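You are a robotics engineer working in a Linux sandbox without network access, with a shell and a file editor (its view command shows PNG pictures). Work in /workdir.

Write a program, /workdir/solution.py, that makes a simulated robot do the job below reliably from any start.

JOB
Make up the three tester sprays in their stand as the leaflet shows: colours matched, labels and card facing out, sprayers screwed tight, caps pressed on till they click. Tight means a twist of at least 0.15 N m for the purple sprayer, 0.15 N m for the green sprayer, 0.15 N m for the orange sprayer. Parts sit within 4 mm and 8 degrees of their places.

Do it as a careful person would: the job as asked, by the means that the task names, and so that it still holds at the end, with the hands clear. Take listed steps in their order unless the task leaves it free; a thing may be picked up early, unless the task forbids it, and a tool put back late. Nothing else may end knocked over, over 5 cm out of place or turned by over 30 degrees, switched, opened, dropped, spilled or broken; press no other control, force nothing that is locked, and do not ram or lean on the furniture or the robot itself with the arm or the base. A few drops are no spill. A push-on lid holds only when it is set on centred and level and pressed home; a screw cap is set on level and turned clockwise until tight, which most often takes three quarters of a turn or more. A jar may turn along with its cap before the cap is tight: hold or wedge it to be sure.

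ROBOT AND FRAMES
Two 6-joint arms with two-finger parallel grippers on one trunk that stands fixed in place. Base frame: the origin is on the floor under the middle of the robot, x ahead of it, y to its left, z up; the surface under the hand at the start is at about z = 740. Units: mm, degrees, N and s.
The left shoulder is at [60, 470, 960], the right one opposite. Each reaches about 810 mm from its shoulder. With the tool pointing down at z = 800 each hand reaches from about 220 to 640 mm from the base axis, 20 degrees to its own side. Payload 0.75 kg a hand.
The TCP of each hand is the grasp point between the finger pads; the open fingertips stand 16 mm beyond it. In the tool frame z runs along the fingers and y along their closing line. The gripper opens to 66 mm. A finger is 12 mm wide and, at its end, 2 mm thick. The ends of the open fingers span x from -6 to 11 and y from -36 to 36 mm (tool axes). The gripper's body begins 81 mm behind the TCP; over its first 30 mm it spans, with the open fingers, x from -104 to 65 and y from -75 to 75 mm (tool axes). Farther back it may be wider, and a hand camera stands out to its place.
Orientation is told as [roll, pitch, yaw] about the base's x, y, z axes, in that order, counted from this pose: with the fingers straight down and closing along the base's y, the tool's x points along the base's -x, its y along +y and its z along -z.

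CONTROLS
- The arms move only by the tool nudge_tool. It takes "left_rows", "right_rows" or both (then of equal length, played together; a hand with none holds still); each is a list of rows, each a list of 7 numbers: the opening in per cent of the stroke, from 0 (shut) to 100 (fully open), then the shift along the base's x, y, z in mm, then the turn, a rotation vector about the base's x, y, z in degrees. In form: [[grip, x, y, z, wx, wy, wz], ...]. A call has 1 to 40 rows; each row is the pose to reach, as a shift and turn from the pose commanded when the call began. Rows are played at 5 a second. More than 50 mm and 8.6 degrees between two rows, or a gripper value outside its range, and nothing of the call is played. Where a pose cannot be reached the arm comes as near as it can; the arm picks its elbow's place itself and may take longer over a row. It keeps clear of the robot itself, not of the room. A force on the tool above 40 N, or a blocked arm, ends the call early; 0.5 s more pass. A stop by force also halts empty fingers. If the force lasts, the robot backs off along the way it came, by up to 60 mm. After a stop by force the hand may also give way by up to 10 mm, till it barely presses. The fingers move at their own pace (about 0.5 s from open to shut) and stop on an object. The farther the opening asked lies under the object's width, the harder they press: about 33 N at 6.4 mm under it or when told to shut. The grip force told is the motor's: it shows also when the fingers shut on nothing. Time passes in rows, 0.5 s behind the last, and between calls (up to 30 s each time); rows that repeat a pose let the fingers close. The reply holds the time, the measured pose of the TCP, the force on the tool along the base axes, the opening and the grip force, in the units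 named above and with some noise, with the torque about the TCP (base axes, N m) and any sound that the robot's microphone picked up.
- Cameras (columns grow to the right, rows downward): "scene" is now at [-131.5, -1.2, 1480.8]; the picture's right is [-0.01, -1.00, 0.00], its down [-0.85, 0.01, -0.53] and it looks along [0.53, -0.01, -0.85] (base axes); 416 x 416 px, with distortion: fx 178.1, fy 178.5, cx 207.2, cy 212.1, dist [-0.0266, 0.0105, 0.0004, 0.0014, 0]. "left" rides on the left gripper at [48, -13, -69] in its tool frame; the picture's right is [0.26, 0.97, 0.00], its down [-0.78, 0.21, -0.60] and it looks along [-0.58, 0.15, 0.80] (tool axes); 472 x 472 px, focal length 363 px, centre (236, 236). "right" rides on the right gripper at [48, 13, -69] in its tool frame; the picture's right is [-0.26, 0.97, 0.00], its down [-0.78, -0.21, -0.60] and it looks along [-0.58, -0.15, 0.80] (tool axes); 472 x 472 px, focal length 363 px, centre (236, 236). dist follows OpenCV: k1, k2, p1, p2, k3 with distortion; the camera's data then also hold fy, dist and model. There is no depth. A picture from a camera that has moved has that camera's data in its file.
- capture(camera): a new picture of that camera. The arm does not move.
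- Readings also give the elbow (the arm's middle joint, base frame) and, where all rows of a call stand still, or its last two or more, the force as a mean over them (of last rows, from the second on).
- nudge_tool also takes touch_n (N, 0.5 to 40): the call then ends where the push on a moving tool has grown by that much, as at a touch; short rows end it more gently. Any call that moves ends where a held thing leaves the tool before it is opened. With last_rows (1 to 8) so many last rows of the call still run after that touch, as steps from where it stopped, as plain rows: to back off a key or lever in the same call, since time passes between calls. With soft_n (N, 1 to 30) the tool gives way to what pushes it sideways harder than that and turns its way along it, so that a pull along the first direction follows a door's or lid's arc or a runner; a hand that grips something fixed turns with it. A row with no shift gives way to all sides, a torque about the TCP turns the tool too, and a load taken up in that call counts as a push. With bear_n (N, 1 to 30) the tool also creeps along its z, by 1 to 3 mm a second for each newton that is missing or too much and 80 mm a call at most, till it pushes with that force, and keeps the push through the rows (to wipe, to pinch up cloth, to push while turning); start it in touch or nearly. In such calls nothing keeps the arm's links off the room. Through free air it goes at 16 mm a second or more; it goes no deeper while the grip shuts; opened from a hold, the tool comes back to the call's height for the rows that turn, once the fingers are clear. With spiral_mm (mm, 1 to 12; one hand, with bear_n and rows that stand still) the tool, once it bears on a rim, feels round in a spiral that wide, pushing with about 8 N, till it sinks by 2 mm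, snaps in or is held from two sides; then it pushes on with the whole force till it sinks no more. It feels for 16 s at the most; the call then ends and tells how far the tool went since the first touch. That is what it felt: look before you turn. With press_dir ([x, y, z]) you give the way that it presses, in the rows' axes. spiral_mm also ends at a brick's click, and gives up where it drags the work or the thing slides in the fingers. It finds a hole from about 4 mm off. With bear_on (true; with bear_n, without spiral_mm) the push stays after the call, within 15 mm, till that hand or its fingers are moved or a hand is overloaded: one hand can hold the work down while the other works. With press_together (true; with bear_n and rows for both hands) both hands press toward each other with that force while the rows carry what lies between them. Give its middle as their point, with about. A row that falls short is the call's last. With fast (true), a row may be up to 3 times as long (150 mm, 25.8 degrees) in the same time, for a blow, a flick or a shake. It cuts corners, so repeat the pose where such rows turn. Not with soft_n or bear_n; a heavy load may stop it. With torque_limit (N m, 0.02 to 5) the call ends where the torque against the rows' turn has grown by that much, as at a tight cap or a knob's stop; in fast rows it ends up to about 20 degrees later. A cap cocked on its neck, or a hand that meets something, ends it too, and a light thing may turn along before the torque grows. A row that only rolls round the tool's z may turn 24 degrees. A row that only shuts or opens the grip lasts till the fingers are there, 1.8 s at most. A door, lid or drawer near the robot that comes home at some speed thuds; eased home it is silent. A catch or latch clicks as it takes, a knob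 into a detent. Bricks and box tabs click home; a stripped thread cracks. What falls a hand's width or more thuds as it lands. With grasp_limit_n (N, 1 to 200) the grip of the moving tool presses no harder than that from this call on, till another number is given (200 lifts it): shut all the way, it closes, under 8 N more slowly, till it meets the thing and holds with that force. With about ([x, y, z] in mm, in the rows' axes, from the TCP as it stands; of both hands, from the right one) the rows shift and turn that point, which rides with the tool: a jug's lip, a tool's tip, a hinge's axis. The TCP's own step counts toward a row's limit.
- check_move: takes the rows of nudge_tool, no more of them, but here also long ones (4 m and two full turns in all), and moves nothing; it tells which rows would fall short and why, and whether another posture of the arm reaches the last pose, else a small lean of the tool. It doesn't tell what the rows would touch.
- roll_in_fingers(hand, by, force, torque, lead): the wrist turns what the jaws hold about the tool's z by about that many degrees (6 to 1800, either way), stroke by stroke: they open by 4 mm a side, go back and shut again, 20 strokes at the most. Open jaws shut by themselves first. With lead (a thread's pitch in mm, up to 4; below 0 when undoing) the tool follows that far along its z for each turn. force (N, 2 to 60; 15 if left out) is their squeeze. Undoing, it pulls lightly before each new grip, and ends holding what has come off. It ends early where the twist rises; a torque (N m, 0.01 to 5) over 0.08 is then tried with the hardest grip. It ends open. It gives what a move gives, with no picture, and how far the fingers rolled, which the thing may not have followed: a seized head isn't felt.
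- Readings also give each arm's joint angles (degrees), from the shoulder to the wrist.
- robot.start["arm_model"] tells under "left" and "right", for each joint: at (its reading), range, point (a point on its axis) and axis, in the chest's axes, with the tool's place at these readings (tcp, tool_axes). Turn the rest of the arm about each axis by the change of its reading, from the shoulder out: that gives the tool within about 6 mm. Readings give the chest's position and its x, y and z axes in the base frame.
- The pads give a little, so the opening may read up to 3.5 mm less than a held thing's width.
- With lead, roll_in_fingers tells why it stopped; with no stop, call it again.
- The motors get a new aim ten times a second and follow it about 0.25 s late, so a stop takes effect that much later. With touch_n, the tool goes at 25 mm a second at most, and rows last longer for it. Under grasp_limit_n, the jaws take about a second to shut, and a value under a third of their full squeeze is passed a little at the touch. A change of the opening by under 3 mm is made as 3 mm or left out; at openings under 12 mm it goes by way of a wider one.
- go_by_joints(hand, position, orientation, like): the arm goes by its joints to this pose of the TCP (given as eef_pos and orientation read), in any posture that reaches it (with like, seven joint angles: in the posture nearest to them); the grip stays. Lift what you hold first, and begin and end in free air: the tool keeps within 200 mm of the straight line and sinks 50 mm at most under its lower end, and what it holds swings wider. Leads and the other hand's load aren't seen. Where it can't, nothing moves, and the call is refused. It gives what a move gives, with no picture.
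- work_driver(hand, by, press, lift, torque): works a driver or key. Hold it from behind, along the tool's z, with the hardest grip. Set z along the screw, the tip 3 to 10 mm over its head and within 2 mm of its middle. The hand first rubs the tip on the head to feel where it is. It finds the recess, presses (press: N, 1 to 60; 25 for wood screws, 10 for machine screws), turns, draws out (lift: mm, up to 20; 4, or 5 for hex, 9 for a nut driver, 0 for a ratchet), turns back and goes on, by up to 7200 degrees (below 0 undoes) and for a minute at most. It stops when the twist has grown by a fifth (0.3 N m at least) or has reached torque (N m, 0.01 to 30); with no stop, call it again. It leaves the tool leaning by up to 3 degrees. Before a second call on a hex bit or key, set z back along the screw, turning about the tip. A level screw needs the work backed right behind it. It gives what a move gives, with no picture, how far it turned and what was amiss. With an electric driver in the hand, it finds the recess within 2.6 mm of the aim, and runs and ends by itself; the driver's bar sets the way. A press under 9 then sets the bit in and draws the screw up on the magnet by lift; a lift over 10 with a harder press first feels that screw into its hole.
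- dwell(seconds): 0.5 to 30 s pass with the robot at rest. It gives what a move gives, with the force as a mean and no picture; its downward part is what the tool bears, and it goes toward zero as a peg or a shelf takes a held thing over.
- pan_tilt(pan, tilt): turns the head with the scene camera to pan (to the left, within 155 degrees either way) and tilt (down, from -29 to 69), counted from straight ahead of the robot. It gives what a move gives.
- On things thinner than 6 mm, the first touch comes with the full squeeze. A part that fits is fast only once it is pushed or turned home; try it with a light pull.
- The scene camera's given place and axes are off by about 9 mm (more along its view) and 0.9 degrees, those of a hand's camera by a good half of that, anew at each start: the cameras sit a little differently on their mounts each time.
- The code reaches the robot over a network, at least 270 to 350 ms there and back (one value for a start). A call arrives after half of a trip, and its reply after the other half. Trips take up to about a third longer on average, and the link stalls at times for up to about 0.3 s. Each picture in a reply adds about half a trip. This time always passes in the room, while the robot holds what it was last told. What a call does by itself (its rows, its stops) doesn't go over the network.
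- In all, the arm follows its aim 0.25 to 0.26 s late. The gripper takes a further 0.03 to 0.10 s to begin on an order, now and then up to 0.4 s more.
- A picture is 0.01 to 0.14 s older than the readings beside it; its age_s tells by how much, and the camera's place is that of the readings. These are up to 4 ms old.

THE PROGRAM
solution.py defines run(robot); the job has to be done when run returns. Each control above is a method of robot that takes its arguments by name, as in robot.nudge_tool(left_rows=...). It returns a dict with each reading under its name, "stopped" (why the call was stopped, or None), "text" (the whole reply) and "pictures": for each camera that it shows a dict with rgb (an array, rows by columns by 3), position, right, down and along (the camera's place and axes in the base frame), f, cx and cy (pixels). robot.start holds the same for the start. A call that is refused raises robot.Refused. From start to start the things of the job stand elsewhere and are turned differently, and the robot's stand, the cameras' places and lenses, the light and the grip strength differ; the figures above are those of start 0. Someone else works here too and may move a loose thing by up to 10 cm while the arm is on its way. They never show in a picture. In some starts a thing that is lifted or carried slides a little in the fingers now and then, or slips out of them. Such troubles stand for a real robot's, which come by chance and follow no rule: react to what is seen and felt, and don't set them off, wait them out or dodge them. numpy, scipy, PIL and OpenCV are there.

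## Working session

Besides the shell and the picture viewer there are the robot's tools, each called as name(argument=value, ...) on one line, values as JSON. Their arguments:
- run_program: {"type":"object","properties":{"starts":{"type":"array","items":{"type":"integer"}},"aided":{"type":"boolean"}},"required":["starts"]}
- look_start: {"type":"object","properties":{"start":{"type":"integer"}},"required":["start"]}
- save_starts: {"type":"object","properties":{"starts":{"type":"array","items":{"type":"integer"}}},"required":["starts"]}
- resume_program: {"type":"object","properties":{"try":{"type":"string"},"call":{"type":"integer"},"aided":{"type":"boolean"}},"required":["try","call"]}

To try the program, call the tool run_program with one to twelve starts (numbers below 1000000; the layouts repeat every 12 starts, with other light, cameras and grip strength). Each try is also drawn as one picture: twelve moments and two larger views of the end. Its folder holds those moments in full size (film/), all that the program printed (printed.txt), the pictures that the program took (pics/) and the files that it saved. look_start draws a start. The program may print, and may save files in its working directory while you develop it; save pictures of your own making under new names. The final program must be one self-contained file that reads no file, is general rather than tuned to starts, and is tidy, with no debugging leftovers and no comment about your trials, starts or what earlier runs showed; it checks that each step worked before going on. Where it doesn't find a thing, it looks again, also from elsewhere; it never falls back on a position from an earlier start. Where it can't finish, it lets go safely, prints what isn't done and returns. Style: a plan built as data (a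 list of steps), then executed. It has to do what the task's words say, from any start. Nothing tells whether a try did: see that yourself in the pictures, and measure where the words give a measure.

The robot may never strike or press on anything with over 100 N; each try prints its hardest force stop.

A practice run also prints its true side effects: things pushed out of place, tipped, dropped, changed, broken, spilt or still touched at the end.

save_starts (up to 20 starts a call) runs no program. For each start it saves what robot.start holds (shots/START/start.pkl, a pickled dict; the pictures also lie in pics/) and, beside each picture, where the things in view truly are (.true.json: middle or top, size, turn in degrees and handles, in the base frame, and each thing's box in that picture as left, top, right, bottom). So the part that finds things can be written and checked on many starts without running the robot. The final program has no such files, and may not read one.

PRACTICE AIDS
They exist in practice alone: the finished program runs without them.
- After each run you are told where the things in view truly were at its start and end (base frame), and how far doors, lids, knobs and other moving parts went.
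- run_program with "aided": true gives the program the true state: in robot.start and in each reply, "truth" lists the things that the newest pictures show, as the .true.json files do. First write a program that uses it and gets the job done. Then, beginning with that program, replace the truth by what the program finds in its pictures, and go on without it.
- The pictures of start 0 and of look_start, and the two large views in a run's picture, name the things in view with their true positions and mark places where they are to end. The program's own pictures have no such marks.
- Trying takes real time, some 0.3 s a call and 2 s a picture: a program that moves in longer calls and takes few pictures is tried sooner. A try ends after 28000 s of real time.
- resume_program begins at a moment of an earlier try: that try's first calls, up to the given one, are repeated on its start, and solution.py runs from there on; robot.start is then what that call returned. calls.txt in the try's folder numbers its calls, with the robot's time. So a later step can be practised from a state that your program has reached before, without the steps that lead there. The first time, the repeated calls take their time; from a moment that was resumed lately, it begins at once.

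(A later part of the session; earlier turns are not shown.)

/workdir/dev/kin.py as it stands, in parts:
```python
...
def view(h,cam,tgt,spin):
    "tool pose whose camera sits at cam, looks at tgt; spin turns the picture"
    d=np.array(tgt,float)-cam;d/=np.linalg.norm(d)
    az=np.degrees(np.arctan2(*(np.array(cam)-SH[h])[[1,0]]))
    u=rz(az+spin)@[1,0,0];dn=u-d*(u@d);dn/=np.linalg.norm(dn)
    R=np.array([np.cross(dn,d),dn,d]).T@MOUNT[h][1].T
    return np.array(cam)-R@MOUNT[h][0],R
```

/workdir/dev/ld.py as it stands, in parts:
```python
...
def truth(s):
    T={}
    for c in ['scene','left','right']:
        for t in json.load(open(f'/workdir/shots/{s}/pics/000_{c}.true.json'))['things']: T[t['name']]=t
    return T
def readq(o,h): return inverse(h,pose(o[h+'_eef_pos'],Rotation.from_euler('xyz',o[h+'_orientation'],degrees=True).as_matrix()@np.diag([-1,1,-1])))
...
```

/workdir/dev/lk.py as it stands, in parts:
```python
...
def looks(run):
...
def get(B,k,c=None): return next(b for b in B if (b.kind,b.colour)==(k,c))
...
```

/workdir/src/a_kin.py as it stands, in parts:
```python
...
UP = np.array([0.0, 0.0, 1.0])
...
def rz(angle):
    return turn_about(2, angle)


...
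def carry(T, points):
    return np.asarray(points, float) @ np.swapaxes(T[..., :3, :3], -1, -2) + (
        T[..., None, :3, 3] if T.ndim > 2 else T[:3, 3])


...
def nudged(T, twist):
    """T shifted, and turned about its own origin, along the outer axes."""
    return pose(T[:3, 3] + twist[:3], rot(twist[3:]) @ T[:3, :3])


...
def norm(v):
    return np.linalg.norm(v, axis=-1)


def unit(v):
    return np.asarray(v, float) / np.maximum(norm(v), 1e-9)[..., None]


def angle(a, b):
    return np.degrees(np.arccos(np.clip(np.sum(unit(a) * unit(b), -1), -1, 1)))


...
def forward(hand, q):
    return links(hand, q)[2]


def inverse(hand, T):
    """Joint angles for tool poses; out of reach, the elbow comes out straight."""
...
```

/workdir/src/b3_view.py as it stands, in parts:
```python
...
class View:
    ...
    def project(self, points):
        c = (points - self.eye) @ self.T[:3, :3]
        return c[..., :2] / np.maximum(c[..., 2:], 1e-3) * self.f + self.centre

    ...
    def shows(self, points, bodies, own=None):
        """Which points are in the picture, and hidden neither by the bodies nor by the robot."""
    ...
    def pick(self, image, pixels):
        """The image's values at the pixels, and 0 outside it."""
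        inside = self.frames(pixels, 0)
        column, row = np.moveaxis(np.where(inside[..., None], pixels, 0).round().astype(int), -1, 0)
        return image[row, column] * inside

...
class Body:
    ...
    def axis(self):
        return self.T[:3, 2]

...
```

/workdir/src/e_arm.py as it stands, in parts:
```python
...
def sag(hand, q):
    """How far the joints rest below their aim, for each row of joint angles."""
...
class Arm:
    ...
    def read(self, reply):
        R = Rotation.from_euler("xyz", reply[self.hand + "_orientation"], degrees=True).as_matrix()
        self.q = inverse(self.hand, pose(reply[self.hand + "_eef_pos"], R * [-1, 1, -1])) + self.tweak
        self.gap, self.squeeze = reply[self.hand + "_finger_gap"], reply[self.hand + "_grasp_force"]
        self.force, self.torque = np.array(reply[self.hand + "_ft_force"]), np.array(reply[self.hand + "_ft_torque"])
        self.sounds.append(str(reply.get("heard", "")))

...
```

```bash
cd /workdir; cat > /tmp/t3.py <<'EOF'
exec(open('/workdir/dev/lk.py').read().split("if __name__")[0])
around = rz(np.arange(0, 360, 20.0))[..., 0]
def feats(view,cap,bodies):
    o=[]
    for height,side in ((0,-1),(25,1)):
        inner, rim = (carry(cap.T, around * radius + height * UP) for radius in (5, 11.5))
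        facing = side * unit(view.eye - inner.mean(0)) @ cap.axis
        if facing > 0.2 and view.shows(inner, [b for b in bodies if b is not cap]).all() and norm(view.eye-cap.p)<330:
            f=[]
            for light in (view.rgb.sum(2),np.ptp(view.rgb,axis=2),view.rgb.max(2)):
                a,b=view.pick(light, view.project(inner)),view.pick(light, view.project(rim))
                f+=[1-np.median(a)/(1+np.percentile(b,70)),1-np.median(a)/(1+np.percentile(b,45))]
            o.append((side,facing,*f))
    return o
R=[]
for run in ['020_start%d'%s for s in (84,85,86,87,88,89,91,93)]:
    L=looks(run)
    for c,l in zip(L.calls,L.D['looks']):
        if c<700 or c%2: continue
        v=L[c]
        for b in v.bodies:
            if b.kind=='cap' and ('cap',b.colour) in v.truth and norm(b.middle-v.truth['cap',b.colour]['centre'])<7 and b.axis[2]>.9: R+=[(int(run[-2:]),c,b.colour,*f) for f in feats(v,b,v.bodies)]
        del L[c]
R=np.array(R);print(len(R));print(np.percentile(R[R[:,3]>0][:,5:],[1,10,50,90,97,99,100],axis=0))
print(R[np.argsort(-R[:,5])[:8]])
L=looks('013_start24');ims=[]
for c in L.calls:
    v=L[c];t=v.truth.get(('cap',0))
    if t and t['tilt']>40:
        b=get(v.bodies,'cap',0) if any(x.kind=='cap' and x.colour==0 for x in v.bodies) else None
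        if b is not None and norm(b.middle-t['centre'])<7: print(c,t['tilt'],round(angle(b.axis,UP)),np.round(feats(v,b,v.bodies),2).tolist())
EOF
python3 /tmp/t3.py
```

```text
205
[[ -0.15  -0.66  -1.18 -14.24  -0.05  -1.14]
 [ -0.01  -0.18  -0.04  -4.87  -0.01  -0.25]
 [  0.07  -0.     0.02  -0.11   0.04  -0.02]
 [  0.33   0.11   0.18   0.02   0.18   0.05]
 [  0.45   0.19   0.26   0.07   0.31   0.16]
 [  0.53   0.26   0.5    0.09   0.45   0.19]
 [  0.63   0.39   0.79   0.44   0.56   0.27]]
[[  84.    872.      0.      1.      0.41    0.63    0.03    0.13   -0.45    0.56    0.05]
 [  88.   1224.      0.      1.      0.41    0.56    0.09   -0.04   -0.32    0.46    0.07]
 [  88.   1278.      1.      1.      0.39    0.53    0.2     0.06   -0.7     0.28    0.13]
 [  91.    830.      0.      1.      0.48    0.52    0.17    0.18   -0.65    0.39    0.17]
 [  87.   1028.      1.      1.      0.78    0.46    0.09   -0.03   -0.94    0.31    0.05]
 [  84.   1104.      1.      1.      0.81    0.46   -0.09    0.11   -0.44    0.34   -0.03]
 [  85.   1016.      1.      1.      0.78    0.45    0.07    0.1    -1.28    0.31    0.07]
 [  91.   1026.      1.      1.      0.79    0.43    0.05    0.13   -0.73    0.26    0.02]]
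568 89 90 []
578 90 90 [[-1.0, 0.23, 0.1, 0.08, 0.09, -0.48, 0.09, 0.06]]
581 90 89 []
583 90 89 []
596 179 0 []
597 179 0 [[1.0, 0.74, 0.89, 0.81, 0.58, 0.46, 0.81, 0.73]]
611 177 3 []
612 177 3 [[1.0, 0.74, 0.88, 0.26, 0.1, -0.75, 0.81, 0.21]]
617 177 1 []
618 177 1 [[1.0, 0.79, 0.9, 0.75, 0.5, 0.16, 0.82, 0.64]]
626 178 3 []
627 178 3 [[1.0, 0.81, 0.89, 0.77, 0.66, 0.49, 0.82, 0.57]]
632 179 1 []
633 179 1 [[1.0, 0.79, 0.88, 0.16, -0.06, -1.09, 0.8, 0.14]]
641 178 1 []
642 178 1 [[1.0, 0.77, 0.89, 0.82, 0.68, 0.58, 0.84, 0.74]]
647 179 3 []
648 179 3 [[1.0, 0.8, 0.88, 0.82, 0.66, 0.58, 0.82, 0.73]]
656 178 1 []
657 178 1 [[1.0, 0.76, 0.88, 0.26, -0.01, -0.69, 0.82, 0.23]]
662 179 3 []
663 178 3 [[1.0, 0.81, 0.89, 0.83, 0.65, 0.59, 0.83, 0.76]]
671 178 1 []
672 178 1 [[1.0, 0.77, 0.88, 0.78, 0.51, 0.08, 0.83, 0.7]]
677 179 3 []
678 179 3 [[1.0, 0.8, 0.9, 0.83, 0.46, 0.27, 0.83, 0.74]]
684 177 1 []
685 177 1 [[1.0, 0.77, 0.88, 0.79, 0.43, 0.13, 0.8, 0.69]]
689 180 3 []
690 180 3 [[1.0, 0.8, 0.83, 0.76, 0.66, 0.56, 0.76, 0.65]]
698 180 0 []
699 180 0 [[1.0, 0.78, 0.87, 0.58, -0.07, -1.26, 0.79, 0.33]]
```

```bash
cd /workdir; grep -v " down " runs/020_start86/out.txt | tail -42 | cut -c1-230
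```

```text
[1157] approach card score=0.56 moved=[ 0.8 -0.1 -2.3 -0.3  0.2  0.5] TRUE mine-[-7.  -4.8 -1. ] tilt 0/0.7 yaw -90/-90
[1162] measure card k=8 score=0.62 both=0 moved=[ 9.4  1.  -2.5 -1.5 10.3  4. ] shift=[0. 0. 0.] gap=0.00 TRUE mine-[-7.3 -9.4 -5.9] tilt 1/11.2 yaw -90/-93
[1166] measure card k=7 score=0.74 both=[0.74, 0.74] moved=[-11.4  -1.1   0.8   1.6 -11.2  -4. ] shift=[ 0.1  0.7 -0.1] gap=0.00 TRUE mine-[-6.7 -7.8  0.5] tilt 12/11.9 yaw -88/-89
[1172] measure card k=0 score=0.79 both=[0.7, 0.66] moved=[-1.   1.7 -1.1 -1.2 -1.1 -1.3] shift=[0.5 0.9 1.8] gap=0.00 TRUE mine-[-7.6 -6.6  2. ] tilt 0/1.3 yaw -90/-89
[1181] measure card k=0 score=0.81 both=[0.74, 0.71] moved=[-0.3 -1.4  0.4  1.  -0.4  1.5] shift=[0.3 1.1 0.5] gap=0.00 TRUE mine-[-6.9 -7.3  0.8] tilt 1/0.5 yaw -92/-93
[1187] measure card k=0 score=0.88 both=[0.78, 0.71] moved=[ 0.4 -0.1 -0.2  0.   0.3  0.2] shift=[0.6 0.9 0.6] gap=0.00 TRUE mine-[-6.2 -7.2  1.1] tilt 1/0.5 yaw -90/-91
[1197] measure card k=0 score=0.94 both=[0.87, 0.69] moved=[-0.2  0.9 -0.1 -0.9  0.   0.2] shift=[0.8 0.8 0.3] gap=0.00 TRUE mine-[-6.2 -6.8  0.7] tilt 0/1.2 yaw -90/-90
[1197] seated card miss=[-0.3  0.8  2.9] TRUE mine-[-6.2 -6.8  0.7] tilt 0/1.2 yaw -90/-90
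[1202] put card score=0.70 off=[0.5 2.1 1.9] lean=0.71 TRUE mine-[-6.9 -6.9  0.4] tilt 0/0.7 yaw -90/-91
== 1202 place card None t=2198
[1207] inspect purple bottle score=0.88 off=[ 0.5 -0.7  1.5 -0.3 -0.8 -2.9] TRUE mine-[-6.4 -6.8  1.5] tilt 0/0.8 yaw -92/-94
== 1207 inspect bottle 0 t=2214
[1213] inspect green bottle score=0.81 off=[-1.2  0.5  1.3  0.1 -0.4 -0.8] TRUE mine-[-7.9 -6.9  1.3] tilt 0/0.5 yaw -91/-92
== 1213 inspect bottle 1 t=2235
[1218] inspect orange bottle score=0.84 off=[-0.1  1.4 -0.7 -0.4 -0.3 -2.8] TRUE mine-[-8.7 -6.7 -0.7] tilt 0/0.4 yaw -92/-94
== 1218 inspect bottle 2 t=2248
[1224] inspect purple cap score=0.58 off=[-1.6 -0.7  0.6 -0.9 -1.   0.8] TRUE mine-[-8.  -6.9 -0.1] tilt 0/1.3 yaw 87
== 1224 inspect cap 0 t=2271
[1230] inspect green cap score=0.37 off=[-1.2 -0.1  0.9 -1.  -1.1  0.8] TRUE mine-[-7.8 -7.3  0.2] tilt 0/1.5 yaw 142
== 1230 inspect cap 1 t=2292
[1234] inspect orange cap score=0.56 off=[-2.1  0.5  0.1 -0.5 -0.5  0.8] TRUE mine-[-10.5  -7.8  -0.6] tilt 0/0.7 yaw -168
Setback: the orange cap is not in its place.
== 1242 recovered t=2318
[1248] locate orange cap score=0.55 TRUE mine-[-8.8 -8.3 -0.8] tilt 0/1.2 yaw -168
[1253] inspect orange cap score=0.51 off=[-2.4  0.3  1.   0.  -0.   0.8] TRUE mine-[-10.8  -8.1   0.3] tilt 0/0.0 yaw -168
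Setback: the orange cap is not in its place.
== 1261 recovered t=2367
[1268] locate orange cap score=0.56 TRUE mine-[-8.4 -7.4 -0.8] tilt 0/2.9 yaw -168
[1272] inspect orange cap score=0.56 off=[-1.5  1.9 -0.6 -0.4 -0.6  0.8] TRUE mine-[-10.   -6.4  -1.3] tilt 0/0.7 yaw -168
Setback: the orange cap is not in its place.
== 1281 recovered t=2425
[1288] locate orange cap score=0.57 TRUE mine-[-8.4 -6.6 -1.2] tilt 0/6.5 yaw -168
[1292] inspect orange cap score=0.55 off=[-1.8  2.2 -0.4  0.9  0.3  0.8] TRUE mine-[-10.1  -6.3  -1.1] tilt 0/0.9 yaw -168
Setback: the orange cap is not in its place.
== 1301 recovered t=2479
[1308] locate orange cap score=0.52 TRUE mine-[-8.1 -6.6 -1.8] tilt 0/7.6 yaw -168
[1312] inspect orange cap score=0.55 off=[-1.9  2.  -0.4  1.1  0.8  0.7] TRUE mine-[-10.   -6.6  -1.1] tilt 0/1.4 yaw -168
Setback: the orange cap is not in its place.
== 1321 recovered t=2535
[1328] locate orange cap score=0.59 TRUE mine-[-8.2 -6.5 -1. ] tilt 0/6.6 yaw -168
[1332] inspect card score=0.80 off=[-1.9  1.   1.5 -0.   2.5 -0.1] TRUE mine-[-7.8 -8.1 -0. ] tilt 0/2.5 yaw -90/-91
== 1332 inspect card None t=2570
```

```bash
cd /workdir; python3 dev/sm.py 020_start93 | cut -c1-2500; grep -n "stopped" runs/020_*/out.txt | grep -v "torque grew" | cut -c1-200
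```

```text
/020_start93 [64]pbott:l30 slid5 m4 [102]gbott:l30 m3 [128]gbott:r20 m4 [166]obott:r10 slid1 
   !! the right arm cannot reach there.  [236]locate orange bottle score=0.55 [236]pcart:r40 m4lo0.44 [275]gcart:r20 m4 [315]ocart:r10 m4 [356]pspra:r70 m6lo0.44 T31[0.05,0.09,0.34,0.46] r0.41 [502]gspra:r70 ap0.49 
   !! the right arm stopped in row 7 (right hand): the held thing left the tool; the commanded pose is now the measured one.  [515]lost green sprayer score=0.16 [530]locate green sprayer score=0.08 [539]spotted green sprayer TRUE [545]locate green sprayer score=0.60 [545]ospra:r60 slid4 slid6 slid7 
   !! the right arm stopped in row 4 (right hand): the force on the tool passed its limit at 42 N (the readings are from after the stop); the commanded pose is now the measured one.  slid1 [624]locate orange sprayer score=0.08 [633]spotted orange sprayer TRUE [639]locate orange sprayer score=0.62 [639]gspra:r100 m3p0.53 [662]gspra:r50 m6 T29[0.06,0.05,0.26,0.33] r0.33 [796]ospra:r100 slid9 m3lo0.35 [822]ospra:r50 m6 T33[0.01,0.16,0.39,0.31] r0.15 [958]pcap:l30 m4p0.50 snap [1006]gcap:l40 m4p0.47 snap [1058]ocap:r20 m4 snap [1110]card:r40 ap0.34 
   !! the card is not as it was.  [1131]locate card score=0.51 TRUE [1131]card:r40 ap0.34 
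   !! the card is not as it was.  [1152]locate card score=0.56 TRUE [1152]card:r40 ap0.38 m4 in0.36
runs/020_start84/out.txt:158:[560] firm purple sprayer k=8 n=30 stopped=False twist=0.36 true=[551.0, 15.0, 820.0] y1 t1
runs/020_start84/out.txt:159:[565] firm purple sprayer k=2 n=31 stopped=False twist=0.44 true=[551.0, 15.0, 820.0] y1 t1
runs/020_start84/out.txt:182:[688] firm green sprayer k=12 n=28 stopped=False twist=0.27 true=[549.0, -60.0, 820.0] y1 t1
runs/020_start84/out.txt:183:[694] firm green sprayer k=4 n=30 stopped=False twist=0.38 true=[550.0, -60.0, 819.0] y-2 t0
runs/020_start84/out.txt:206:[823] firm orange sprayer k=12 n=31 stopped=False twist=0.32 true=[550.0, -135.0, 819.0] y5 t0
runs/020_start84/out.txt:207:[830] firm orange sprayer k=4 n=33 stopped=False twist=0.32 true=[550.0, -135.0, 819.0] y5 t0
runs/020_start85/out.txt:135:[496] firm purple sprayer k=12 n=28 stopped=False twist=0.27 true=[550.0, 17.0, 820.0] y-71 t2
runs/020_start85/out.txt:136:[503] firm purple sprayer k=2 n=29 stopped=False twist=0.54 true=[550.0, 16.0, 820.0] y-78 t1
runs/020_start85/out.txt:168:[653] firm green sprayer k=12 n=28 stopped=False twist=0.28 true=[550.0, -59.0, 820.0] y13 t1
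runs/020_start85/out.txt:169:[658] firm green sprayer k=2 n=29 stopped=False twist=0.61 true=[550.0, -60.0, 820.0] y8 t0
runs/020_start85/out.txt:192:[782] firm orange sprayer k=16 n=32 stopped=False twist=0.43 true=[550.0, -135.0, 819.0] y34 t0
runs/020_start85/out.txt:193:[789] firm orange sprayer k=2 n=33 stopped=False twist=0.35 true=[550.0, -134.0, 820.0] y34 t0
runs/020_start86/out.txt:170:[605] firm purple sprayer k=8 n=30 stopped=False twist=0.43 true=[550.0, 16.0, 821.0] y3 t1
runs/020_start86/out.txt:171:[612] firm purple sprayer k=2 n=31 stopped=False twist=0.38 true=[549.0, 16.0, 820.0] y3 t1
runs/020_start86/out.txt:194:[738] firm green sprayer k=16 n=32 stopped=False twist=0.36 true=[551.0, -59.0, 820.0] y51 t1
runs/020_start86/out.txt:195:[743] firm green sprayer k=2 n=33 stopped=False twist=0.36 true=[550.0, -59.0, 821.0] y51 t1
runs/020_start86/out.txt:218:[866] firm orange sprayer k=16 n=32 stopped=False twist=0.30 true=[550.0, -135.0, 820.0] y-15 t0
runs/020_start86/out.txt:219:[872] firm orange sprayer k=4 n=34 stopped=False twist=0.42 true=[551.0, -135.0, 820.0] y-17 t1
runs/020_start87/out.txt:134:[504] firm purple sprayer k=12 n=31 stopped=False twist=0.54 true=[500.0, -34.0, 820.0] y-52 t1
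runs/020_start87/out.txt:135:[509] firm purple sprayer k=2 n=32 stopped=False twist=0.52 true=[500.0, -35.0, 820.0] y-54 t0
runs/020_start87/out.txt:162:[654] firm green sprayer k=12 n=31 stopped=False twist=0.35 true=[501.0, -110.0, 820.0] y4 t1
runs/020_start87/out.txt:163:[662] firm green sprayer k=4 n=33 stopped=False twist=0.47 true=[500.0, -110.0, 820.0] y1 t0
runs/020_start87/out.txt:200:[829] firm orange sprayer k=12 n=31 stopped=False twist=0.40 true=[500.0, -185.0, 820.0] y49 t0
runs/020_start87/out.txt:201:[834] firm orange sprayer k=2 n=32 stopped=False twist=0.44 true=[499.0, -185.0, 820.0] y46 t1
runs/020_start88/out.txt:159:   [512] stopped: stopped in row 11 (right hand): the held thing left the tool; the commanded pose is now the measured one
runs/020_start88/out.txt:242:[876] firm purple sprayer k=12 n=28 stopped=False twist=0.49 true=[500.0, 16.0, 820.0] y-34 t1
runs/020_start88/out.txt:243:[881] firm purple sprayer k=2 n=29 stopped=False twist=0.50 true=[500.0, 16.0, 820.0] y-35 t1
runs/020_start88/out.txt:278:[1049] firm green sprayer k=12 n=31 stopped=False twist=0.26 true=[500.0, -59.0, 820.0] y17 t1
runs/020_start88/out.txt:279:[1054] firm green sprayer k=2 n=32 stopped=False twist=0.36 true=[500.0, -60.0, 820.0] y16 t1
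runs/020_start88/out.txt:302:[1182] firm orange sprayer k=12 n=31 stopped=False twist=0.25 true=[500.0, -135.0, 820.0] y-91 t0
runs/020_start88/out.txt:303:[1188] firm orange sprayer k=2 n=32 stopped=False twist=0.44 true=[500.0, -134.0, 822.0] y-94 t0
runs/020_start89/out.txt:214:[757] firm purple sprayer k=8 n=30 stopped=False twist=0.37 true=[549.0, 16.0, 820.0] y2 t1
runs/020_start89/out.txt:215:[764] firm purple sprayer k=2 n=31 stopped=False twist=0.42 true=[550.0, 15.0, 820.0] y1 t0
runs/020_start89/out.txt:244:[906] firm green sprayer k=12 n=28 stopped=True twist=0.05 true=[551.0, -59.0, 820.0] y18 t1
runs/020_start89/out.txt:245:[913] firm green sprayer k=2 n=29 stopped=False twist=0.45 true=[550.0, -60.0, 820.0] y14 t0
runs/020_start89/out.txt:268:[1041] firm orange sprayer k=12 n=31 stopped=False twist=0.38 true=[551.0, -134.0, 820.0] y57 t1
runs/020_start89/out.txt:269:[1048] firm orange sprayer k=2 n=32 stopped=False twist=0.36 true=[551.0, -135.0, 820.0] y54 t1
runs/020_start90/out.txt:147:[551] firm purple sprayer k=8 n=30 stopped=False twist=0.66 true=[551.0, 15.0, 820.0] y-22 t1
runs/020_start90/out.txt:149:[559] firm purple sprayer k=2 n=31 stopped=True twist=0.08 true=[550.0, 15.0, 820.0] y-22 t0
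runs/020_start90/out.txt:159:   [601] stopped: stopped in row 21 (right hand): the arm was blocked; the commanded pose is now the measured one
runs/020_start90/out.txt:183:[731] firm orange sprayer k=12 n=31 stopped=False twist=0.33 true=[551.0, -134.0, 820.0] y14 t1
runs/020_start90/out.txt:184:[737] firm orange sprayer k=2 n=32 stopped=False twist=0.49 true=[550.0, -135.0, 819.0] y11 t0
runs/020_start90/out.txt:218:[904] firm green sprayer k=12 n=28 stopped=False twist=0.41 true=[550.0, -60.0, 819.0] y-91 t0
runs/020_start90/out.txt:219:[911] firm green sprayer k=2 n=29 stopped=False twist=0.36 true=[550.0, -60.0, 819.0] y-92 t0
runs/020_start91/out.txt:133:[507] firm purple sprayer k=8 n=30 stopped=False twist=0.32 true=[550.0, 16.0, 820.0] y-2 t1
runs/020_start91/out.txt:134:[512] firm purple sprayer k=2 n=31 stopped=False twist=0.45 true=[550.0, 16.0, 820.0] y-2 t1
runs/020_start91/out.txt:157:[635] firm green sprayer k=12 n=28 stopped=False twist=0.52 true=[551.0, -58.0, 820.0] y-13 t2
runs/020_start91/out.txt:158:[642] firm green sprayer k=2 n=29 stopped=False twist=0.49 true=[550.0, -60.0, 819.0] y-13 t0
runs/020_start91/out.txt:191:[796] firm orange sprayer k=12 n=31 stopped=False twist=0.38 true=[550.0, -135.0, 819.0] y22 t0
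runs/020_start91/out.txt:192:[803] firm orange sprayer k=2 n=32 stopped=False twist=0.57 true=[550.0, -135.0, 820.0] y17 t0
runs/020_start92/out.txt:133:[477] firm purple sprayer k=12 n=31 stopped=False twist=0.52 true=[502.0, -134.0, 820.0] y-46 t2
runs/020_start92/out.txt:134:[482] firm purple sprayer k=2 n=32 stopped=False twist=0.32 true=[501.0, -135.0, 820.0] y-46 t1
runs/020_start92/out.txt:161:[622] firm green sprayer k=12 n=31 stopped=False twist=0.33 true=[500.0, -210.0, 820.0] y-30 t0
runs/020_start92/out.txt:162:[630] firm green sprayer k=4 n=33 stopped=False twist=0.36 true=[500.0, -210.0, 819.0] y-31 t0
runs/020_start92/out.txt:194:[767] firm orange sprayer k=16 n=32 stopped=False twist=0.41 true=[500.0, -285.0, 820.0] y-32 t0
runs/020_start92/out.txt:195:[774] firm orange sprayer k=4 n=34 stopped=False twist=0.42 true=[500.0, -285.0, 819.0] y-32 t0
runs/020_start93/out.txt:118:[490] firm purple sprayer k=8 n=30 stopped=False twist=0.34 true=[552.0, 13.0, 820.0] y-58 t2
runs/020_start93/out.txt:119:[495] firm purple sprayer k=2 n=31 stopped=False twist=0.46 true=[550.0, 15.0, 820.0] y-59 t0
runs/020_start93/out.txt:125:   [513] stopped: stopped in row 7 (right hand): the held thing left the tool; the commanded pose is now the measured one
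runs/020_start93/out.txt:126:Setback: the right arm stopped in row 7 (right hand): the held thing left the tool; the commanded pose is now the measured one.
runs/020_start93/out.txt:144:   [588] stopped: stopped in row 4 (right hand): the force on the tool passed its limit at 42 N (the readings are from after the stop); the commanded pose is now the measu
runs/020_start93/out.txt:145:Setback: the right arm stopped in row 4 (right hand): the force on the tool passed its limit at 42 N (the readings are from after the stop); the commanded pose is now the 
runs/020_start93/out.txt:148:   [596] stopped: stopped in row 4 (right hand): the force on the tool passed its limit at 40 N (the readings are from after the stop); the commanded pose is now the measu
runs/020_start93/out.txt:151:   [602] stopped: stopped in row 4 (right hand): the force on the tool passed its limit at 43 N (the readings are from after the stop); the commanded pose is now the measu
runs/020_start93/out.txt:154:   [608] stopped: stopped in row 4 (right hand): the force on the tool passed its limit at 40 N (the readings are from after the stop); the commanded pose is now the measu
runs/020_start93/out.txt:187:[782] firm green sprayer k=12 n=28 stopped=False twist=0.26 true=[551.0, -60.0, 820.0] y-113 t1
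runs/020_start93/out.txt:188:[789] firm green sprayer k=2 n=29 stopped=False twist=0.33 true=[550.0, -60.0, 820.0] y-114 t0
runs/020_start93/out.txt:220:[943] firm orange sprayer k=16 n=32 stopped=False twist=0.39 true=[550.0, -135.0, 820.0] y43 t0
runs/020_start93/out.txt:221:[950] firm orange sprayer k=2 n=33 stopped=False twist=0.31 true=[550.0, -135.0, 820.0] y43 t0
runs/020_start94/out.txt:109:[430] firm purple sprayer k=16 n=32 stopped=False twist=0.45 true=[503.0, 12.0, 821.0] y-8 t4
runs/020_start94/out.txt:110:[437] firm purple sprayer k=2 n=33 stopped=False twist=0.54 true=[500.0, 16.0, 820.0] y-9 t1
runs/020_start94/out.txt:142:[585] firm green sprayer k=16 n=32 stopped=False twist=0.59 true=[502.0, -58.0, 821.0] y-15 t3
runs/020_start94/out.txt:143:[592] firm green sprayer k=4 n=34 stopped=False twist=0.57 true=[500.0, -60.0, 819.0] y-16 t0
runs/020_start94/out.txt:166:[718] firm orange sprayer k=12 n=31 stopped=False twist=0.45 true=[500.0, -135.0, 820.0] y-8 t0
runs/020_start94/out.txt:167:[725] firm orange sprayer k=2 n=32 stopped=False twist=0.40 true=[500.0, -135.0, 819.0] y-9 t0
runs/020_start95/out.txt:170:[654] firm purple sprayer k=16 n=32 stopped=False twist=0.49 true=[501.0, -85.0, 820.0] y-18 t1
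runs/020_start95/out.txt:171:[662] firm purple sprayer k=4 n=34 stopped=False twist=0.47 true=[500.0, -85.0, 819.0] y-18 t0
runs/020_start95/out.txt:194:[785] firm green sprayer k=16 n=32 stopped=False twist=0.45 true=[499.0, -160.0, 820.0] y-136 t1
runs/020_start95/out.txt:195:[790] firm green sprayer k=2 n=33 stopped=False twist=0.33 true=[500.0, -160.0, 820.0] y-136 t0
runs/020_start95/out.txt:218:[907] firm orange sprayer k=12 n=31 stopped=False twist=0.43 true=[501.0, -234.0, 820.0] y-13 t1
runs/020_start95/out.txt:219:[916] firm orange sprayer k=6 n=34 stopped=False twist=0.52 true=[500.0, -235.0, 820.0] y-14 t0
```

```bash
cd /workdir; awk -F'[][]' '($2>=166 && $2<=240) || ($2>=545 && $2<=640) || /Setback/' runs/020_start93/out.txt | cut -c1-235; cat dev/cl.py
```

```text
[166] put green bottle score=0.71 off=[ 0.8 -0.1  1.6] lean=0.13 TRUE mine-[-6.4 -6.   1.6] tilt 0/0.1 yaw -89/-90
[166] route orange bottle cost=7.25 hand=right lean=10.00 to=[ 543.1 -140.9  746. ] TRUE mine-[-5.3 -3.2  1.2] tilt 0/0.3 yaw 126/126
[171] approach orange bottle score=0.61 moved=[ 0.3  1.  -1.9 -0.1  0.4  3.5] TRUE mine-[-4.7 -2.2 -0.6] tilt 0/0.7 yaw 126/129
[179] measure orange bottle k=0 score=0.68 both=0 moved=[-0.1  0.9  0.3 -0.7  0.  -0. ] shift=[0. 0. 0.] gap=20.90 TRUE mine-[-4.6 -2.7 -0.1] tilt 1/0.9 yaw 124/129
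[185] measure orange bottle k=0 score=0.79 both=[0.56, 0.58] moved=[ 0.6  0.3  0.1 -0.1  0.5 -0.6] shift=[ 1.9 -0.9 -1.2] gap=20.70 TRUE mine-[-4.9 -3.2  0.6] tilt 1/0.6 yaw -95/-90
[191] measure orange bottle k=0 score=0.76 both=[0.69, 0.71] moved=[ 0.1  0.3 -1.  -1.1 -0.1  6.3] shift=[ 1.4  1.4 -0.5] gap=20.70 TRUE mine-[-5.5 -4.   0.6] tilt 0/0.3 yaw -96/-97
[196] down  height=20.00 off=[-0.3 -0.9 -5.8] force=[-3.  -0.9 -0.5]
[197] down  height=14.00 off=[0.7 0.8 1.5] force=[ 6.3  3.  -0.6]
[198] down  height=5.75 off=[ 1.   0.3 -0.6] force=[3.8 2.9 7.9]
[199] down  height=-2.50 off=[1.2 0.9 7.3] force=[ 3.6  0.4 11. ]
[202] measure orange bottle k=1 score=0.70 both=[0.64, 0.63] moved=[-0.6 -1.5  4.3  1.1  0.  -0.4] shift=[ 1.9  0.4 -0.2] gap=20.70 TRUE mine-[-5.3 -4.   0.6] tilt 1/0.9 yaw -90/-90
[208] measure orange bottle k=0 score=0.75 both=[0.67, 0.68] moved=[ 0.3  0.2 -0.1 -0.4  0.1  1.5] shift=[ 1.3  1.4 -0.1] gap=20.70 TRUE mine-[-6.  -4.2  0.8] tilt 0/0.3 yaw -91/-92
[213] down  height=2.82 off=[-0.6  0.3 -2.5] force=[3.4 0.9 7.3]
[214] down  height=-2.50 off=[1.7 1.6 2.8] force=[-5.9 -3.1  2.2]
[216] measure orange bottle k=0 score=0.74 both=[0.66, 0.67] moved=[-0.1 -1.7 -0.8  1.1 -0.2  0.6] shift=[ 1.4  1.3 -0.1] gap=20.70 TRUE mine-[-5.5 -4.3  0.8] tilt 1/0.8 yaw -90/-91
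[216] seated orange bottle miss=[0.6 0.7 0.9] TRUE mine-[-5.5 -4.3  0.8] tilt 1/0.8 yaw -90/-91
Setback: the right arm cannot reach there.
[236] locate orange bottle score=0.55 TRUE mine-[-6.6 -5.7  0.1] tilt 0/0.8 yaw -90/-89
[236] route purple cartridge cost=11.07 hand=right lean=40.00 to=[543.4  10.6 801.8] TRUE mine-[-7.5 -5.4  0.6] tilt 85/83.3 yaw 96
[240] approach purple cartridge score=0.58 moved=[ 0.5 -0.1 -0.8 -0.2 -1.3 -0.6] TRUE mine-[-7.  -5.2 -0.8] tilt 85/84.7 yaw 96
Setback: the right arm stopped in row 7 (right hand): the held thing left the tool; the commanded pose is now the measured one.
[545] locate green sprayer score=0.60 TRUE mine-[-7.4 -3.8 -0.3] tilt 114/114.6 yaw 145
[545] route orange sprayer cost=25.68 hand=right lean=60.00 to=[341.9 -80.  755.4]
[549] approach orange sprayer score=0.64 moved=[ 0.6  1.6  0.4  0.2 -0.3  1.4] TRUE mine-[-8.4 -6.  -0.2] tilt 90/89.7 yaw -147
[555] measure orange sprayer k=4 score=0.47 both=0 moved=[ 6.1  0.3 -0.1  0.   0.1 -0. ] shift=[0. 0. 0.] gap=3.10 TRUE mine-[-5.  -5.1  2.7] tilt 90/89.6 yaw -58
[559] measure orange sprayer k=6 score=0.81 both=0 moved=[ 10.5  -0.3 -10.7   0.7 -23.8  -0.9] shift=[0. 0. 0.] gap=3.10 TRUE mine-[ 0.8 -2.9 14.5] tilt 90/66.2 yaw 91
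[564] down  height=-2.00 off=[ 3.2  4.9 16.4] force=[-6.8 -9.4 22.7]
[566] measure orange sprayer k=0 score=0.61 both=0 moved=[-0.3  0.4  0.2  0.2 -0.1 -0.2] shift=[0. 0. 0.] gap=3.10 TRUE mine-[-3.2 -3.6  7.8] tilt 101/91.3 yaw 137
[571] down  height=-2.00 off=[ 4.   4.7 16.7] force=[-4.  -7.5 20.1]
[573] measure orange sprayer k=0 score=0.62 both=0 moved=[-0.2  0.2  0.2  0.2 -0.1 -0.2] shift=[0. 0. 0.] gap=3.30 TRUE mine-[-2.9 -3.3  7. ] tilt 101/91.0 yaw 136
[578] down  height=-2.00 off=[ 3.3  6.2 15.4] force=[-3.  -6.8 19.6]
[580] measure orange sprayer k=0 score=0.68 both=0 moved=[-0.3  0.2  0.2  0.2 -0.1 -0.1] shift=[0. 0. 0.] gap=3.30 TRUE mine-[-3.6 -4.1  7.5] tilt 101/91.0 yaw 137
[585] down  height=-2.00 off=[ 3.1  4.7 15.3] force=[-4.9 -6.7 22.8]
[587] measure orange sprayer k=7 score=0.70 both=0 moved=[  6.2   0.3  -3.5   0.7 -12.   -0.4] shift=[0. 0. 0.] gap=3.30 TRUE mine-[-2.7 -4.6 13.5] tilt 101/79.2 yaw 134
   [588] stopped: stopped in row 4 (right hand): the force on the tool passed its limit at 42 N (the readings are from after the stop); the commanded pose is now the measured one
Setback: the right arm stopped in row 4 (right hand): the force on the tool passed its limit at 42 N (the readings are from after the stop); the commanded pose is now the measured one.
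[590] measure orange sprayer k=1 score=0.87 both=0 moved=[ 0.2 -0.6  5.9  0.1  0.1  0. ] shift=[0. 0. 0.] gap=3.10 TRUE mine-[ 0.7 -3.5 11.8] tilt 109/86.7 yaw 146
[595] measure orange sprayer k=0 score=0.54 both=0 moved=[-0.2  0.4  0.1  0.9  0.3 -0.4] shift=[0. 0. 0.] gap=2.90 TRUE mine-[-4.2 -9.4 13. ] tilt 118/91.6 yaw -150
   [596] stopped: stopped in row 4 (right hand): the force on the tool passed its limit at 40 N (the readings are from after the stop); the commanded pose is now the measured one
[598] measure orange sprayer k=0 score=0.58 both=0 moved=[-0.2  0.4  0.1  0.2  0.  -0.1] shift=[0. 0. 0.] gap=3.10 TRUE mine-[-4.4 -9.5 13.9] tilt 118/92.4 yaw -150
[601] measure orange sprayer k=0 score=0.57 both=0 moved=[-0.2  0.3  0.1  0.7  0.2 -0.3] shift=[0. 0. 0.] gap=3.30 TRUE mine-[-4.4 -8.7 13.1] tilt 118/91.5 yaw -151
   [602] stopped: stopped in row 4 (right hand): the force on the tool passed its limit at 43 N (the readings are from after the stop); the commanded pose is now the measured one
[604] measure orange sprayer k=0 score=0.60 both=0 moved=[-0.1  0.3  0.1 -0.1 -0.1 -0. ] shift=[0. 0. 0.] gap=3.10 TRUE mine-[ -3.7 -10.7  13.5] tilt 118/91.9 yaw -152
[607] measure orange sprayer k=0 score=0.59 both=0 moved=[-0.1  0.2  0.   0.5  0.1 -0.2] shift=[0. 0. 0.] gap=3.30 TRUE mine-[-4.1 -9.  13.7] tilt 118/91.2 yaw -151
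   [608] stopped: stopped in row 4 (right hand): the force on the tool passed its limit at 40 N (the readings are from after the stop); the commanded pose is now the measured one
[624] locate orange sprayer score=0.08 TRUE mine-[-13.6  -5.1  24.5] tilt 114/91.1 yaw -133
[633] spotted orange sprayer  TRUE mine-[-9.4 -6.9  0.9] tilt 114/116.2 yaw -133
[639] locate orange sprayer score=0.62 TRUE mine-[-8.8 -6.9 -0.7] tilt 114/112.6 yaw -133
[639] route green sprayer cost=14.80 hand=right lean=100.00 to=[ 355.9 -170.3  755.4] TRUE mine-[-7.4 -3.8 -0.3] tilt 114/114.6 yaw 145
Setback: the card is not as it was.
Setback: the card is not as it was.
"""python3 dev/cl.py RUN A B [name-substr] : calls A..B"""
import pickle,sys,numpy as np
np.set_printoptions(precision=1,suppress=True,linewidth=200)
D=pickle.load(open(f'/workdir/runs/{sys.argv[1]}/log.pkl','rb'));L=D['log'];base=int(sys.argv[5]) if len(sys.argv)>5 else 0
for i in range(int(sys.argv[2]),int(sys.argv[3])+1):
    n,k,o,t=L[i-base];h=k.get('hand') or k.get('camera') or ('left' if 'left_rows' in k else 'right')
    s=f'{i} {n[:5]} {h[0]} t={o.get("clock",0):.0f}'
    if n=='nudge_tool': r=np.array(k[h+'_rows']);s+=f' n={len(r)} {r[-1].round(0).astype(int).tolist()} {k.get("grasp_limit_n","")}'
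    if h+'_eef_pos' in o and n!='capture': s+=f" p={np.array(o[h+'_eef_pos']).round().astype(int).tolist()} gap={o[h+'_finger_gap']} g={o[h+'_grasp_force']} F={np.array(o[h+'_ft_force']).round().astype(int).tolist()} Tz={o[h+'_ft_torque'][2]}"
    if len(sys.argv)>4:
        for t in o.get('truth') or []:
            if sys.argv[4] in t['name']: s+=f" | {t['centre']} y{t['yaw']:.0f} t{t['tilt']:.0f}"
    print(s,o.get('heard',''),(o.get('stopped') or '')[:60])
```

```bash
cd /workdir; python3 dev/cl.py 020_start93 214 226 | cut -c1-170; python3 - <<'EOF'
import pickle
L=pickle.load(open('/workdir/runs/020_start93/log.pkl','rb'))['log']
for i in (185,214,217,218,219): print(i,L[i][2].get('right_joint angles'))
L=pickle.load(open('/workdir/runs/020_start90/log.pkl','rb'))['log']
for i in (599,600,601,602): print(i,L[i][2].get('right_joint angles'),L[i][2].get('right_elbow'))
EOF
python3 dev/cl.py 020_start90 592 606 | cut -c1-200;  awk -F'[][]' '($2>=560 && $2<=630)' runs/020_start90/out.txt | cut -c1-200
```

```text
214 nudge r t=405 n=2 [0, 6, -3, 0, 1, -1, -1]  p=[553, -130, 848] gap=20.7 g=26.8 F=[-6, -3, 2] Tz=0.05  
215 captu r t=0  
216 captu l t=0  
217 nudge r t=409 n=3 [56, -1, 3, 9, 0, -1, 1] 200 p=[553, -130, 847] gap=36.7 g=0.0 F=[-4, -1, 0] Tz=-0.01  
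218 nudge r t=410 n=4 [56, 3, -8, 27, 0, 1, -1]  p=[557, -134, 882] gap=36.7 g=0.0 F=[-4, -2, 0] Tz=0.04  
219 nudge l t=412 n=3 [100, 1, 0, 6, 0, 0, 0] 200 p=[450, -63, 895] gap=66.0 g=0.0 F=[3, -6, -1] Tz=0.02  
220 nudge l t=414 n=5 [100, -24, 3, 33, 0, 0, 0]  p=[430, -59, 924] gap=66.0 g=0.1 F=[4, -4, -1] Tz=-0.03  
221 nudge l t=416 n=4 [100, 5, 3, 37, -1, -1, 0]  p=[430, -58, 954] gap=66.0 g=0.0 F=[0, 0, -1] Tz=-0.01  
222 nudge r t=417 n=3 [80, 0, 3, 8, 0, -1, 1] 200 p=[555, -136, 894] gap=52.8 g=0.0 F=[-14, -8, 0] Tz=-0.01  
223 nudge l t=423 n=25 [100, -122, 531, 80, -25, 39, 77]  p=[315, 471, 1064] gap=66.0 g=0.1 F=[1, 0, 2] Tz=0.0  
224 nudge l t=424 n=1 [100, 3, -1, 1, 0, 0, -1]  p=[314, 471, 1064] gap=66.0 g=0.0 F=[0, -1, 0] Tz=0.02  
225 go_by l t=426 p=[315, 471, 1064] gap=66.0 g=0.0 F=[2, 1, 1] Tz=0.0  
226 nudge l t=427 n=3 [100, 3, 2, 2, 0, 0, 0] 200 p=[316, 471, 1064] gap=66.0 g=0.1 F=[-1, -1, -1] Tz=0.02  
185 None
214 [31.5, 60.7, 0.0, 31.2, 9.3, 85.9, 82.9]
217 [31.5, 61.1, 0.0, 30.7, 9.4, 86.4, 83.0]
218 [30.9, 63.2, 0.0, 19.7, 9.4, 95.0, 83.8]
219 [30.9, 62.8, 0.0, 19.3, 9.4, 95.5, 83.9]
599 [14.1, 39.3, 0.0, 79.2, 13.8, 103.9, 52.3] [289.1, -412.0, 1154.9]
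600 None None
601 [-21.9, 32.4, 0.0, 89.7, 48.7, 89.1, 104.1] [256.0, -549.1, 1182.1]
602 [-21.9, 32.3, 0.0, 89.7, 48.7, 89.2, 104.1] [256.0, -549.1, 1182.1]
592 nudge r t=1124 n=25 [100, -240, 145, -27, -39, -50, 103]  p=[293, -283, 882] gap=66.0 g=0.0 F=[1, 1, 0] Tz=-0.03  
593 nudge r t=1126 n=6 [100, -30, 3, 4, -4, -9, 27]  p=[262, -280, 886] gap=66.0 g=0.1 F=[1, 1, 0] Tz=-0.06  
594 captu r t=0  
595 nudge r t=1132 n=24 [100, 100, -147, 48, 73, 26, -31]  p=[361, -425, 934] gap=66.0 g=0.0 F=[-1, 1, 0] Tz=0.0  
596 captu r t=0  
597 nudge r t=1136 n=6 [100, -3, -13, -47, -13, 11, -3]  p=[358, -439, 889] gap=66.0 g=0.0 F=[-1, 1, 1] Tz=0.01  
598 captu r t=0  
599 nudge r t=1142 n=14 [100, 48, 103, -16, -41, 32, 27]  p=[405, -336, 869] gap=66.0 g=0.1 F=[-2, -1, 0] Tz=-0.01  
600 captu r t=0  
601 nudge r t=1149 n=21 [100, 88, -169, 22, 0, 21, -98]  p=[485, -480, 909] gap=66.0 g=0.0 F=[1, 0, -1] Tz=0.02  stopped in row 21 (right hand): the arm was blocked; the com
602 go_by r t=1150 p=[485, -479, 909] gap=66.0 g=0.0 F=[1, -1, -1] Tz=-0.01  
603 nudge r t=1158 n=25 [100, 0, 195, -16, 17, -83, 105]  p=[484, -288, 895] gap=66.0 g=0.0 F=[-4, -1, 1] Tz=-0.03  
604 nudge r t=1164 n=25 [100, -97, 212, 3, 42, -40, 135]  p=[388, -77, 897] gap=66.0 g=0.1 F=[-4, -4, 0] Tz=-0.05  
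605 nudge r t=1166 n=5 [100, -8, 33, -46, 3, -3, 16]  p=[380, -42, 849] gap=66.0 g=0.0 F=[-4, -4, 0] Tz=-0.02  
606 captu r t=0  
[566] screwed purple sprayer rise=-0.28 lean=0.19 scores=[0.66, 0.5, 0.06, 0.01, 0.02, 0.08, 0.13, 0.08, 0.08, 0.09] TRUE mine-[ 5.2 -1.9 -0.1] tilt 0/0.2 yaw -22
[566] route green sprayer cost=8.18 hand=right lean=50.00 to=[554.4 -63.5 826. ] TRUE mine-[ 3.4 -2.5 -0.2] tilt 90/90.3 yaw -102
[572] approach green sprayer score=0.03 moved=[ 0.7  0.1  0.3  1.4 -0.3 -2.5] TRUE mine-[25.4 57.5  0.2] tilt 90/91.8 yaw -40
[587] locate green sprayer score=0.06 TRUE mine-[30.7 57.2  5.7] tilt 90/100.4 yaw -40
[596] spotted green sprayer  TRUE mine-[ 3.5 -1.6 -0.8] tilt 90/89.6 yaw -40
   [601] stopped: stopped in row 21 (right hand): the arm was blocked; the commanded pose is now the measured one
[602] route orange sprayer cost=9.80 hand=right lean=80.00 to=[ 554.2 -138.5  826. ]
[608] approach orange sprayer score=0.60 moved=[ 0.4 -0.8 -0.4  0.   0.1 -0.2] TRUE mine-[ 4.1 -2.3 -0.2] tilt 90/91.2 yaw -8
[614] measure orange sprayer k=0 score=0.56 both=0 moved=[-0.5 -0.3  0.5  0.   1.4  0.3] shift=[0. 0. 0.] gap=29.70 TRUE mine-[ 3.8 -1.6 -0.1] tilt 90/89.7 yaw -104
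[620] measure orange sprayer k=0 score=0.77 both=[0.69, 0.87] moved=[-0.4 -0.  -0.1  0.2 -2.8  0.5] shift=[-0.   1.1  0.4] gap=29.70 TRUE mine-[ 3.5 -2.1  0.1] tilt 3/3.1 yaw -153
[626] measure orange sprayer k=0 score=0.75 both=[0.67, 0.86] moved=[ 0.1  0.  -0.2 -0.   0.  -0.1] shift=[-0.1  0.8  0.3] gap=29.70 TRUE mine-[ 3.4 -1.6 -0.7] tilt 1/0.3 yaw -152
[630] down  height=73.00 off=[-0.1  0.5  2.2] force=[-0.6 -1.   1.6]
```

```bash
cd /workdir; cat > /tmp/t4.py <<'EOF'
exec(open('/workdir/dev/ld.py').read())
L=pickle.load(open('/workdir/runs/020_start90/log.pkl','rb'))['log']
q0=readq(L[599][2],'right');aim=forward('right',q0+sag('right',q0))
for r in L[601][1]['right_rows'][::2]: print(inverse('right',nudged(aim,np.array(r[1:]))),nudged(aim,np.array(r[1:]))[:3,3])
print(readq(L[601][2],'right'));print(L[601][2]['text'],L[601][2]['clock']-L[599][2]['clock'],L[601][2]['right_ft_torque'])
for t in L[601][2]['truth']: print(t['name'],t.get('centre'),t.get('size'))
EOF
python3 /tmp/t4.py
```

```text
[ 14.12  37.93  78.7   14.   104.17  52.15] [ 408.95 -333.89  879.5 ]
[ 11.55  36.62  79.84  16.23 103.3   55.56] [ 412.6  -342.47  884.93]
[  7.    35.44  81.19  20.41 101.82  61.72] [ 420.84 -356.99  889.93]
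[  2.46  34.26  82.54  24.57 100.35  67.88] [ 429.46 -372.36  895.81]
[-2.09 33.08 83.88 28.74 98.87 74.03] [ 438.36 -388.85  902.57]
[-6.64 31.9  85.21 32.91 97.4  80.19] [ 447.34 -406.75  910.16]
[-11.19  30.73  86.54  37.07  95.94  86.35] [ 456.16 -426.28  918.54]
[-15.74  29.55  87.87  41.23  94.47  92.52] [ 464.5  -447.63  927.65]
[-20.29  28.38  89.19  45.39  93.01  98.68] [ 472.02 -470.93  937.44]
[-24.84  27.21  90.51  49.55  91.56 104.84] [ 478.32 -496.24  947.85]
[-24.54  34.52  87.57  49.38  87.64 104.48] [ 496.96 -503.    899.62]
[-21.94  32.38  89.64  48.61  89.11 104.15]
 7.2000000000000455 [-0.07, 0.01, 0.02]
lavender tester bottle [550.0, 15.0, 792.0] [41.0, 41.0, 92.0]
purple scent cartridge [550.0, 14.0, 824.0] [22.0, 21.0, 44.0]
lime tester bottle [550.0, -60.0, 792.0] [41.0, 41.0, 92.0]
green scent cartridge [550.0, -61.0, 824.0] [22.0, 21.0, 44.0]
sandal tester bottle [551.0, -136.0, 792.0] [41.0, 41.0, 92.0]
orange scent cartridge [551.0, -136.0, 824.0] [22.0, 21.0, 44.0]
tester card [449.0, -60.0, 772.0] [100.0, 1.0, 55.0]
purple sprayer [550.0, 15.0, 819.0] [31.0, 31.0, 101.0]
purple spray cap [424.0, 72.0, 752.0] [26.0, 26.0, 25.0]
green sprayer [387.0, -380.0, 756.0] [31.0, 31.0, 101.0]
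green spray cap [353.0, -99.0, 752.0] [26.0, 26.0, 25.0]
orange sprayer [348.0, -41.0, 756.0] [31.0, 31.0, 101.0]
orange spray cap [478.0, 258.0, 752.0] [26.0, 26.0, 25.0]
trial floor cleaner bottle [465.0, 360.0, 813.0] [56.0, 34.0, 146.0]
trial toilet cleaner price card [452.0, 492.0, 770.0] [78.0, 1.0, 51.0]
trial floor cleaner price card [452.0, 584.0, 770.0] [78.0, 1.0, 51.0]
```

```bash
cd /workdir; grep -n "card" runs/020_start93/out.txt | grep -v down | cut -c1-210; python3 - <<'EOF'
import pickle
D=pickle.load(open('/workdir/runs/020_start93/log.pkl','rb'));print([l['call'] for l in D['looks'] if l['call']>1110])
EOF
```

```text
1:[64] card card merit=1.75
275:[1110] route card cost=8.67 hand=right lean=40.00 to=[595.1 -66.4 823. ]
276:[1115] approach card score=0.34 moved=[-0.9  2.9  0.7 -0.  -0.3 -1. ] TRUE mine-[-7.7 -1.7  2.7] tilt 2/1.1 yaw -90/-91
277:Setback: the card is not as it was.
279:[1131] locate card score=0.51 TRUE mine-[-5.7 -4.7  1.3] tilt 2/1.4 yaw -90/-90
280:[1131] route card cost=8.67 hand=right lean=40.00 to=[595.1 -66.4 823. ] TRUE mine-[-5.7 -4.7  1.3] tilt 2/1.4 yaw -90/-90
281:[1136] approach card score=0.34 moved=[-1.6  3.7  0.2 -0.1 -0.2 -0.1] TRUE mine-[-7.3 -1.   1.5] tilt 2/1.6 yaw -90/-91
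282:Setback: the card is not as it was.
284:[1152] locate card score=0.56 TRUE mine-[-5.6 -4.6  1. ] tilt 2/1.3 yaw -90/-91
285:[1152] route card cost=8.67 hand=right lean=40.00 to=[595.1 -66.4 823. ] TRUE mine-[-5.6 -4.6  1. ] tilt 2/1.3 yaw -90/-91
286:[1158] approach card score=0.38 moved=[-1.3  2.9  2.6 -0.  -0.3  0.1] TRUE mine-[-7.1 -1.7  3.6] tilt 2/1.6 yaw -90/-91
287:[1166] measure card k=0 score=0.56 both=0 moved=[ 0.1  0.7 -0.1 -1.  -0.  -0.5] shift=[0. 0. 0.] gap=0.00 TRUE mine-[-6.5 -2.6  4.1] tilt 2/3.2 yaw -91/-91
288:[1170] measure card k=0 score=0.83 both=[0.74, 0.62] moved=[-4.  -0.3  1.5 -0.5  0.  -0.2] shift=[0.7 1.9 0.4] gap=0.00 TRUE mine-[-5.6 -4.6  0.8] tilt 1/0.9 yaw -90/-91
289:[1176] measure card k=0 score=0.74 both=[0.61, 0.64] moved=[ 0.5 -0.1 -0.4  0.   0.2  0.4] shift=[1.  1.9 0.7] gap=0.00 TRUE mine-[-5.3 -5.1  2.4] tilt 1/0.4 yaw -90/-90
294:[1186] measure card k=0 score=0.86 both=[0.78, 0.57] moved=[-2.7 -3.3 -0.6  2.5 -0.4  2. ] shift=[ 0.2 -0.2 -1.4] gap=0.00 TRUE mine-[-6.9 -6.8  0.6] tilt 2/3.3 yaw -90/-91
295:[1186] seated card miss=[-1.7 -0.1  3.6] TRUE mine-[-6.9 -6.8  0.6] tilt 2/3.3 yaw -90/-91
296:[1191] put card score=0.60 off=[ 1.2 -1.   0. ] lean=0.67 TRUE mine-[-6.  -7.3 -1.5] tilt 2/0.7 yaw -90/-91
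297:== 1191 place card None t=2289
310:[1228] inspect card score=0.68 off=[ 2.9  0.9  0.7 -0.1 -1.5 -0.1] TRUE mine-[-4.7 -5.5 -0.8] tilt 2/1.5 yaw -90/-91
311:== 1228 inspect card None t=2406
[1113, 1115, 1126, 1128, 1131, 1134, 1136, 1147, 1149, 1152, 1156, 1158, 1166, 1169, 1170, 1175, 1176, 1185, 1186, 1190, 1191, 1194, 1196, 1198, 1201, 1203, 1208, 1210, 1213, 1215, 1217, 1219, 1223, 1225, 1228]
```

```bash
cd /workdir; python3 dev/lk.py 3 020_start93:1113,1115o,1131o,1166o,1169o,1186o
```

```text
(no output)
```

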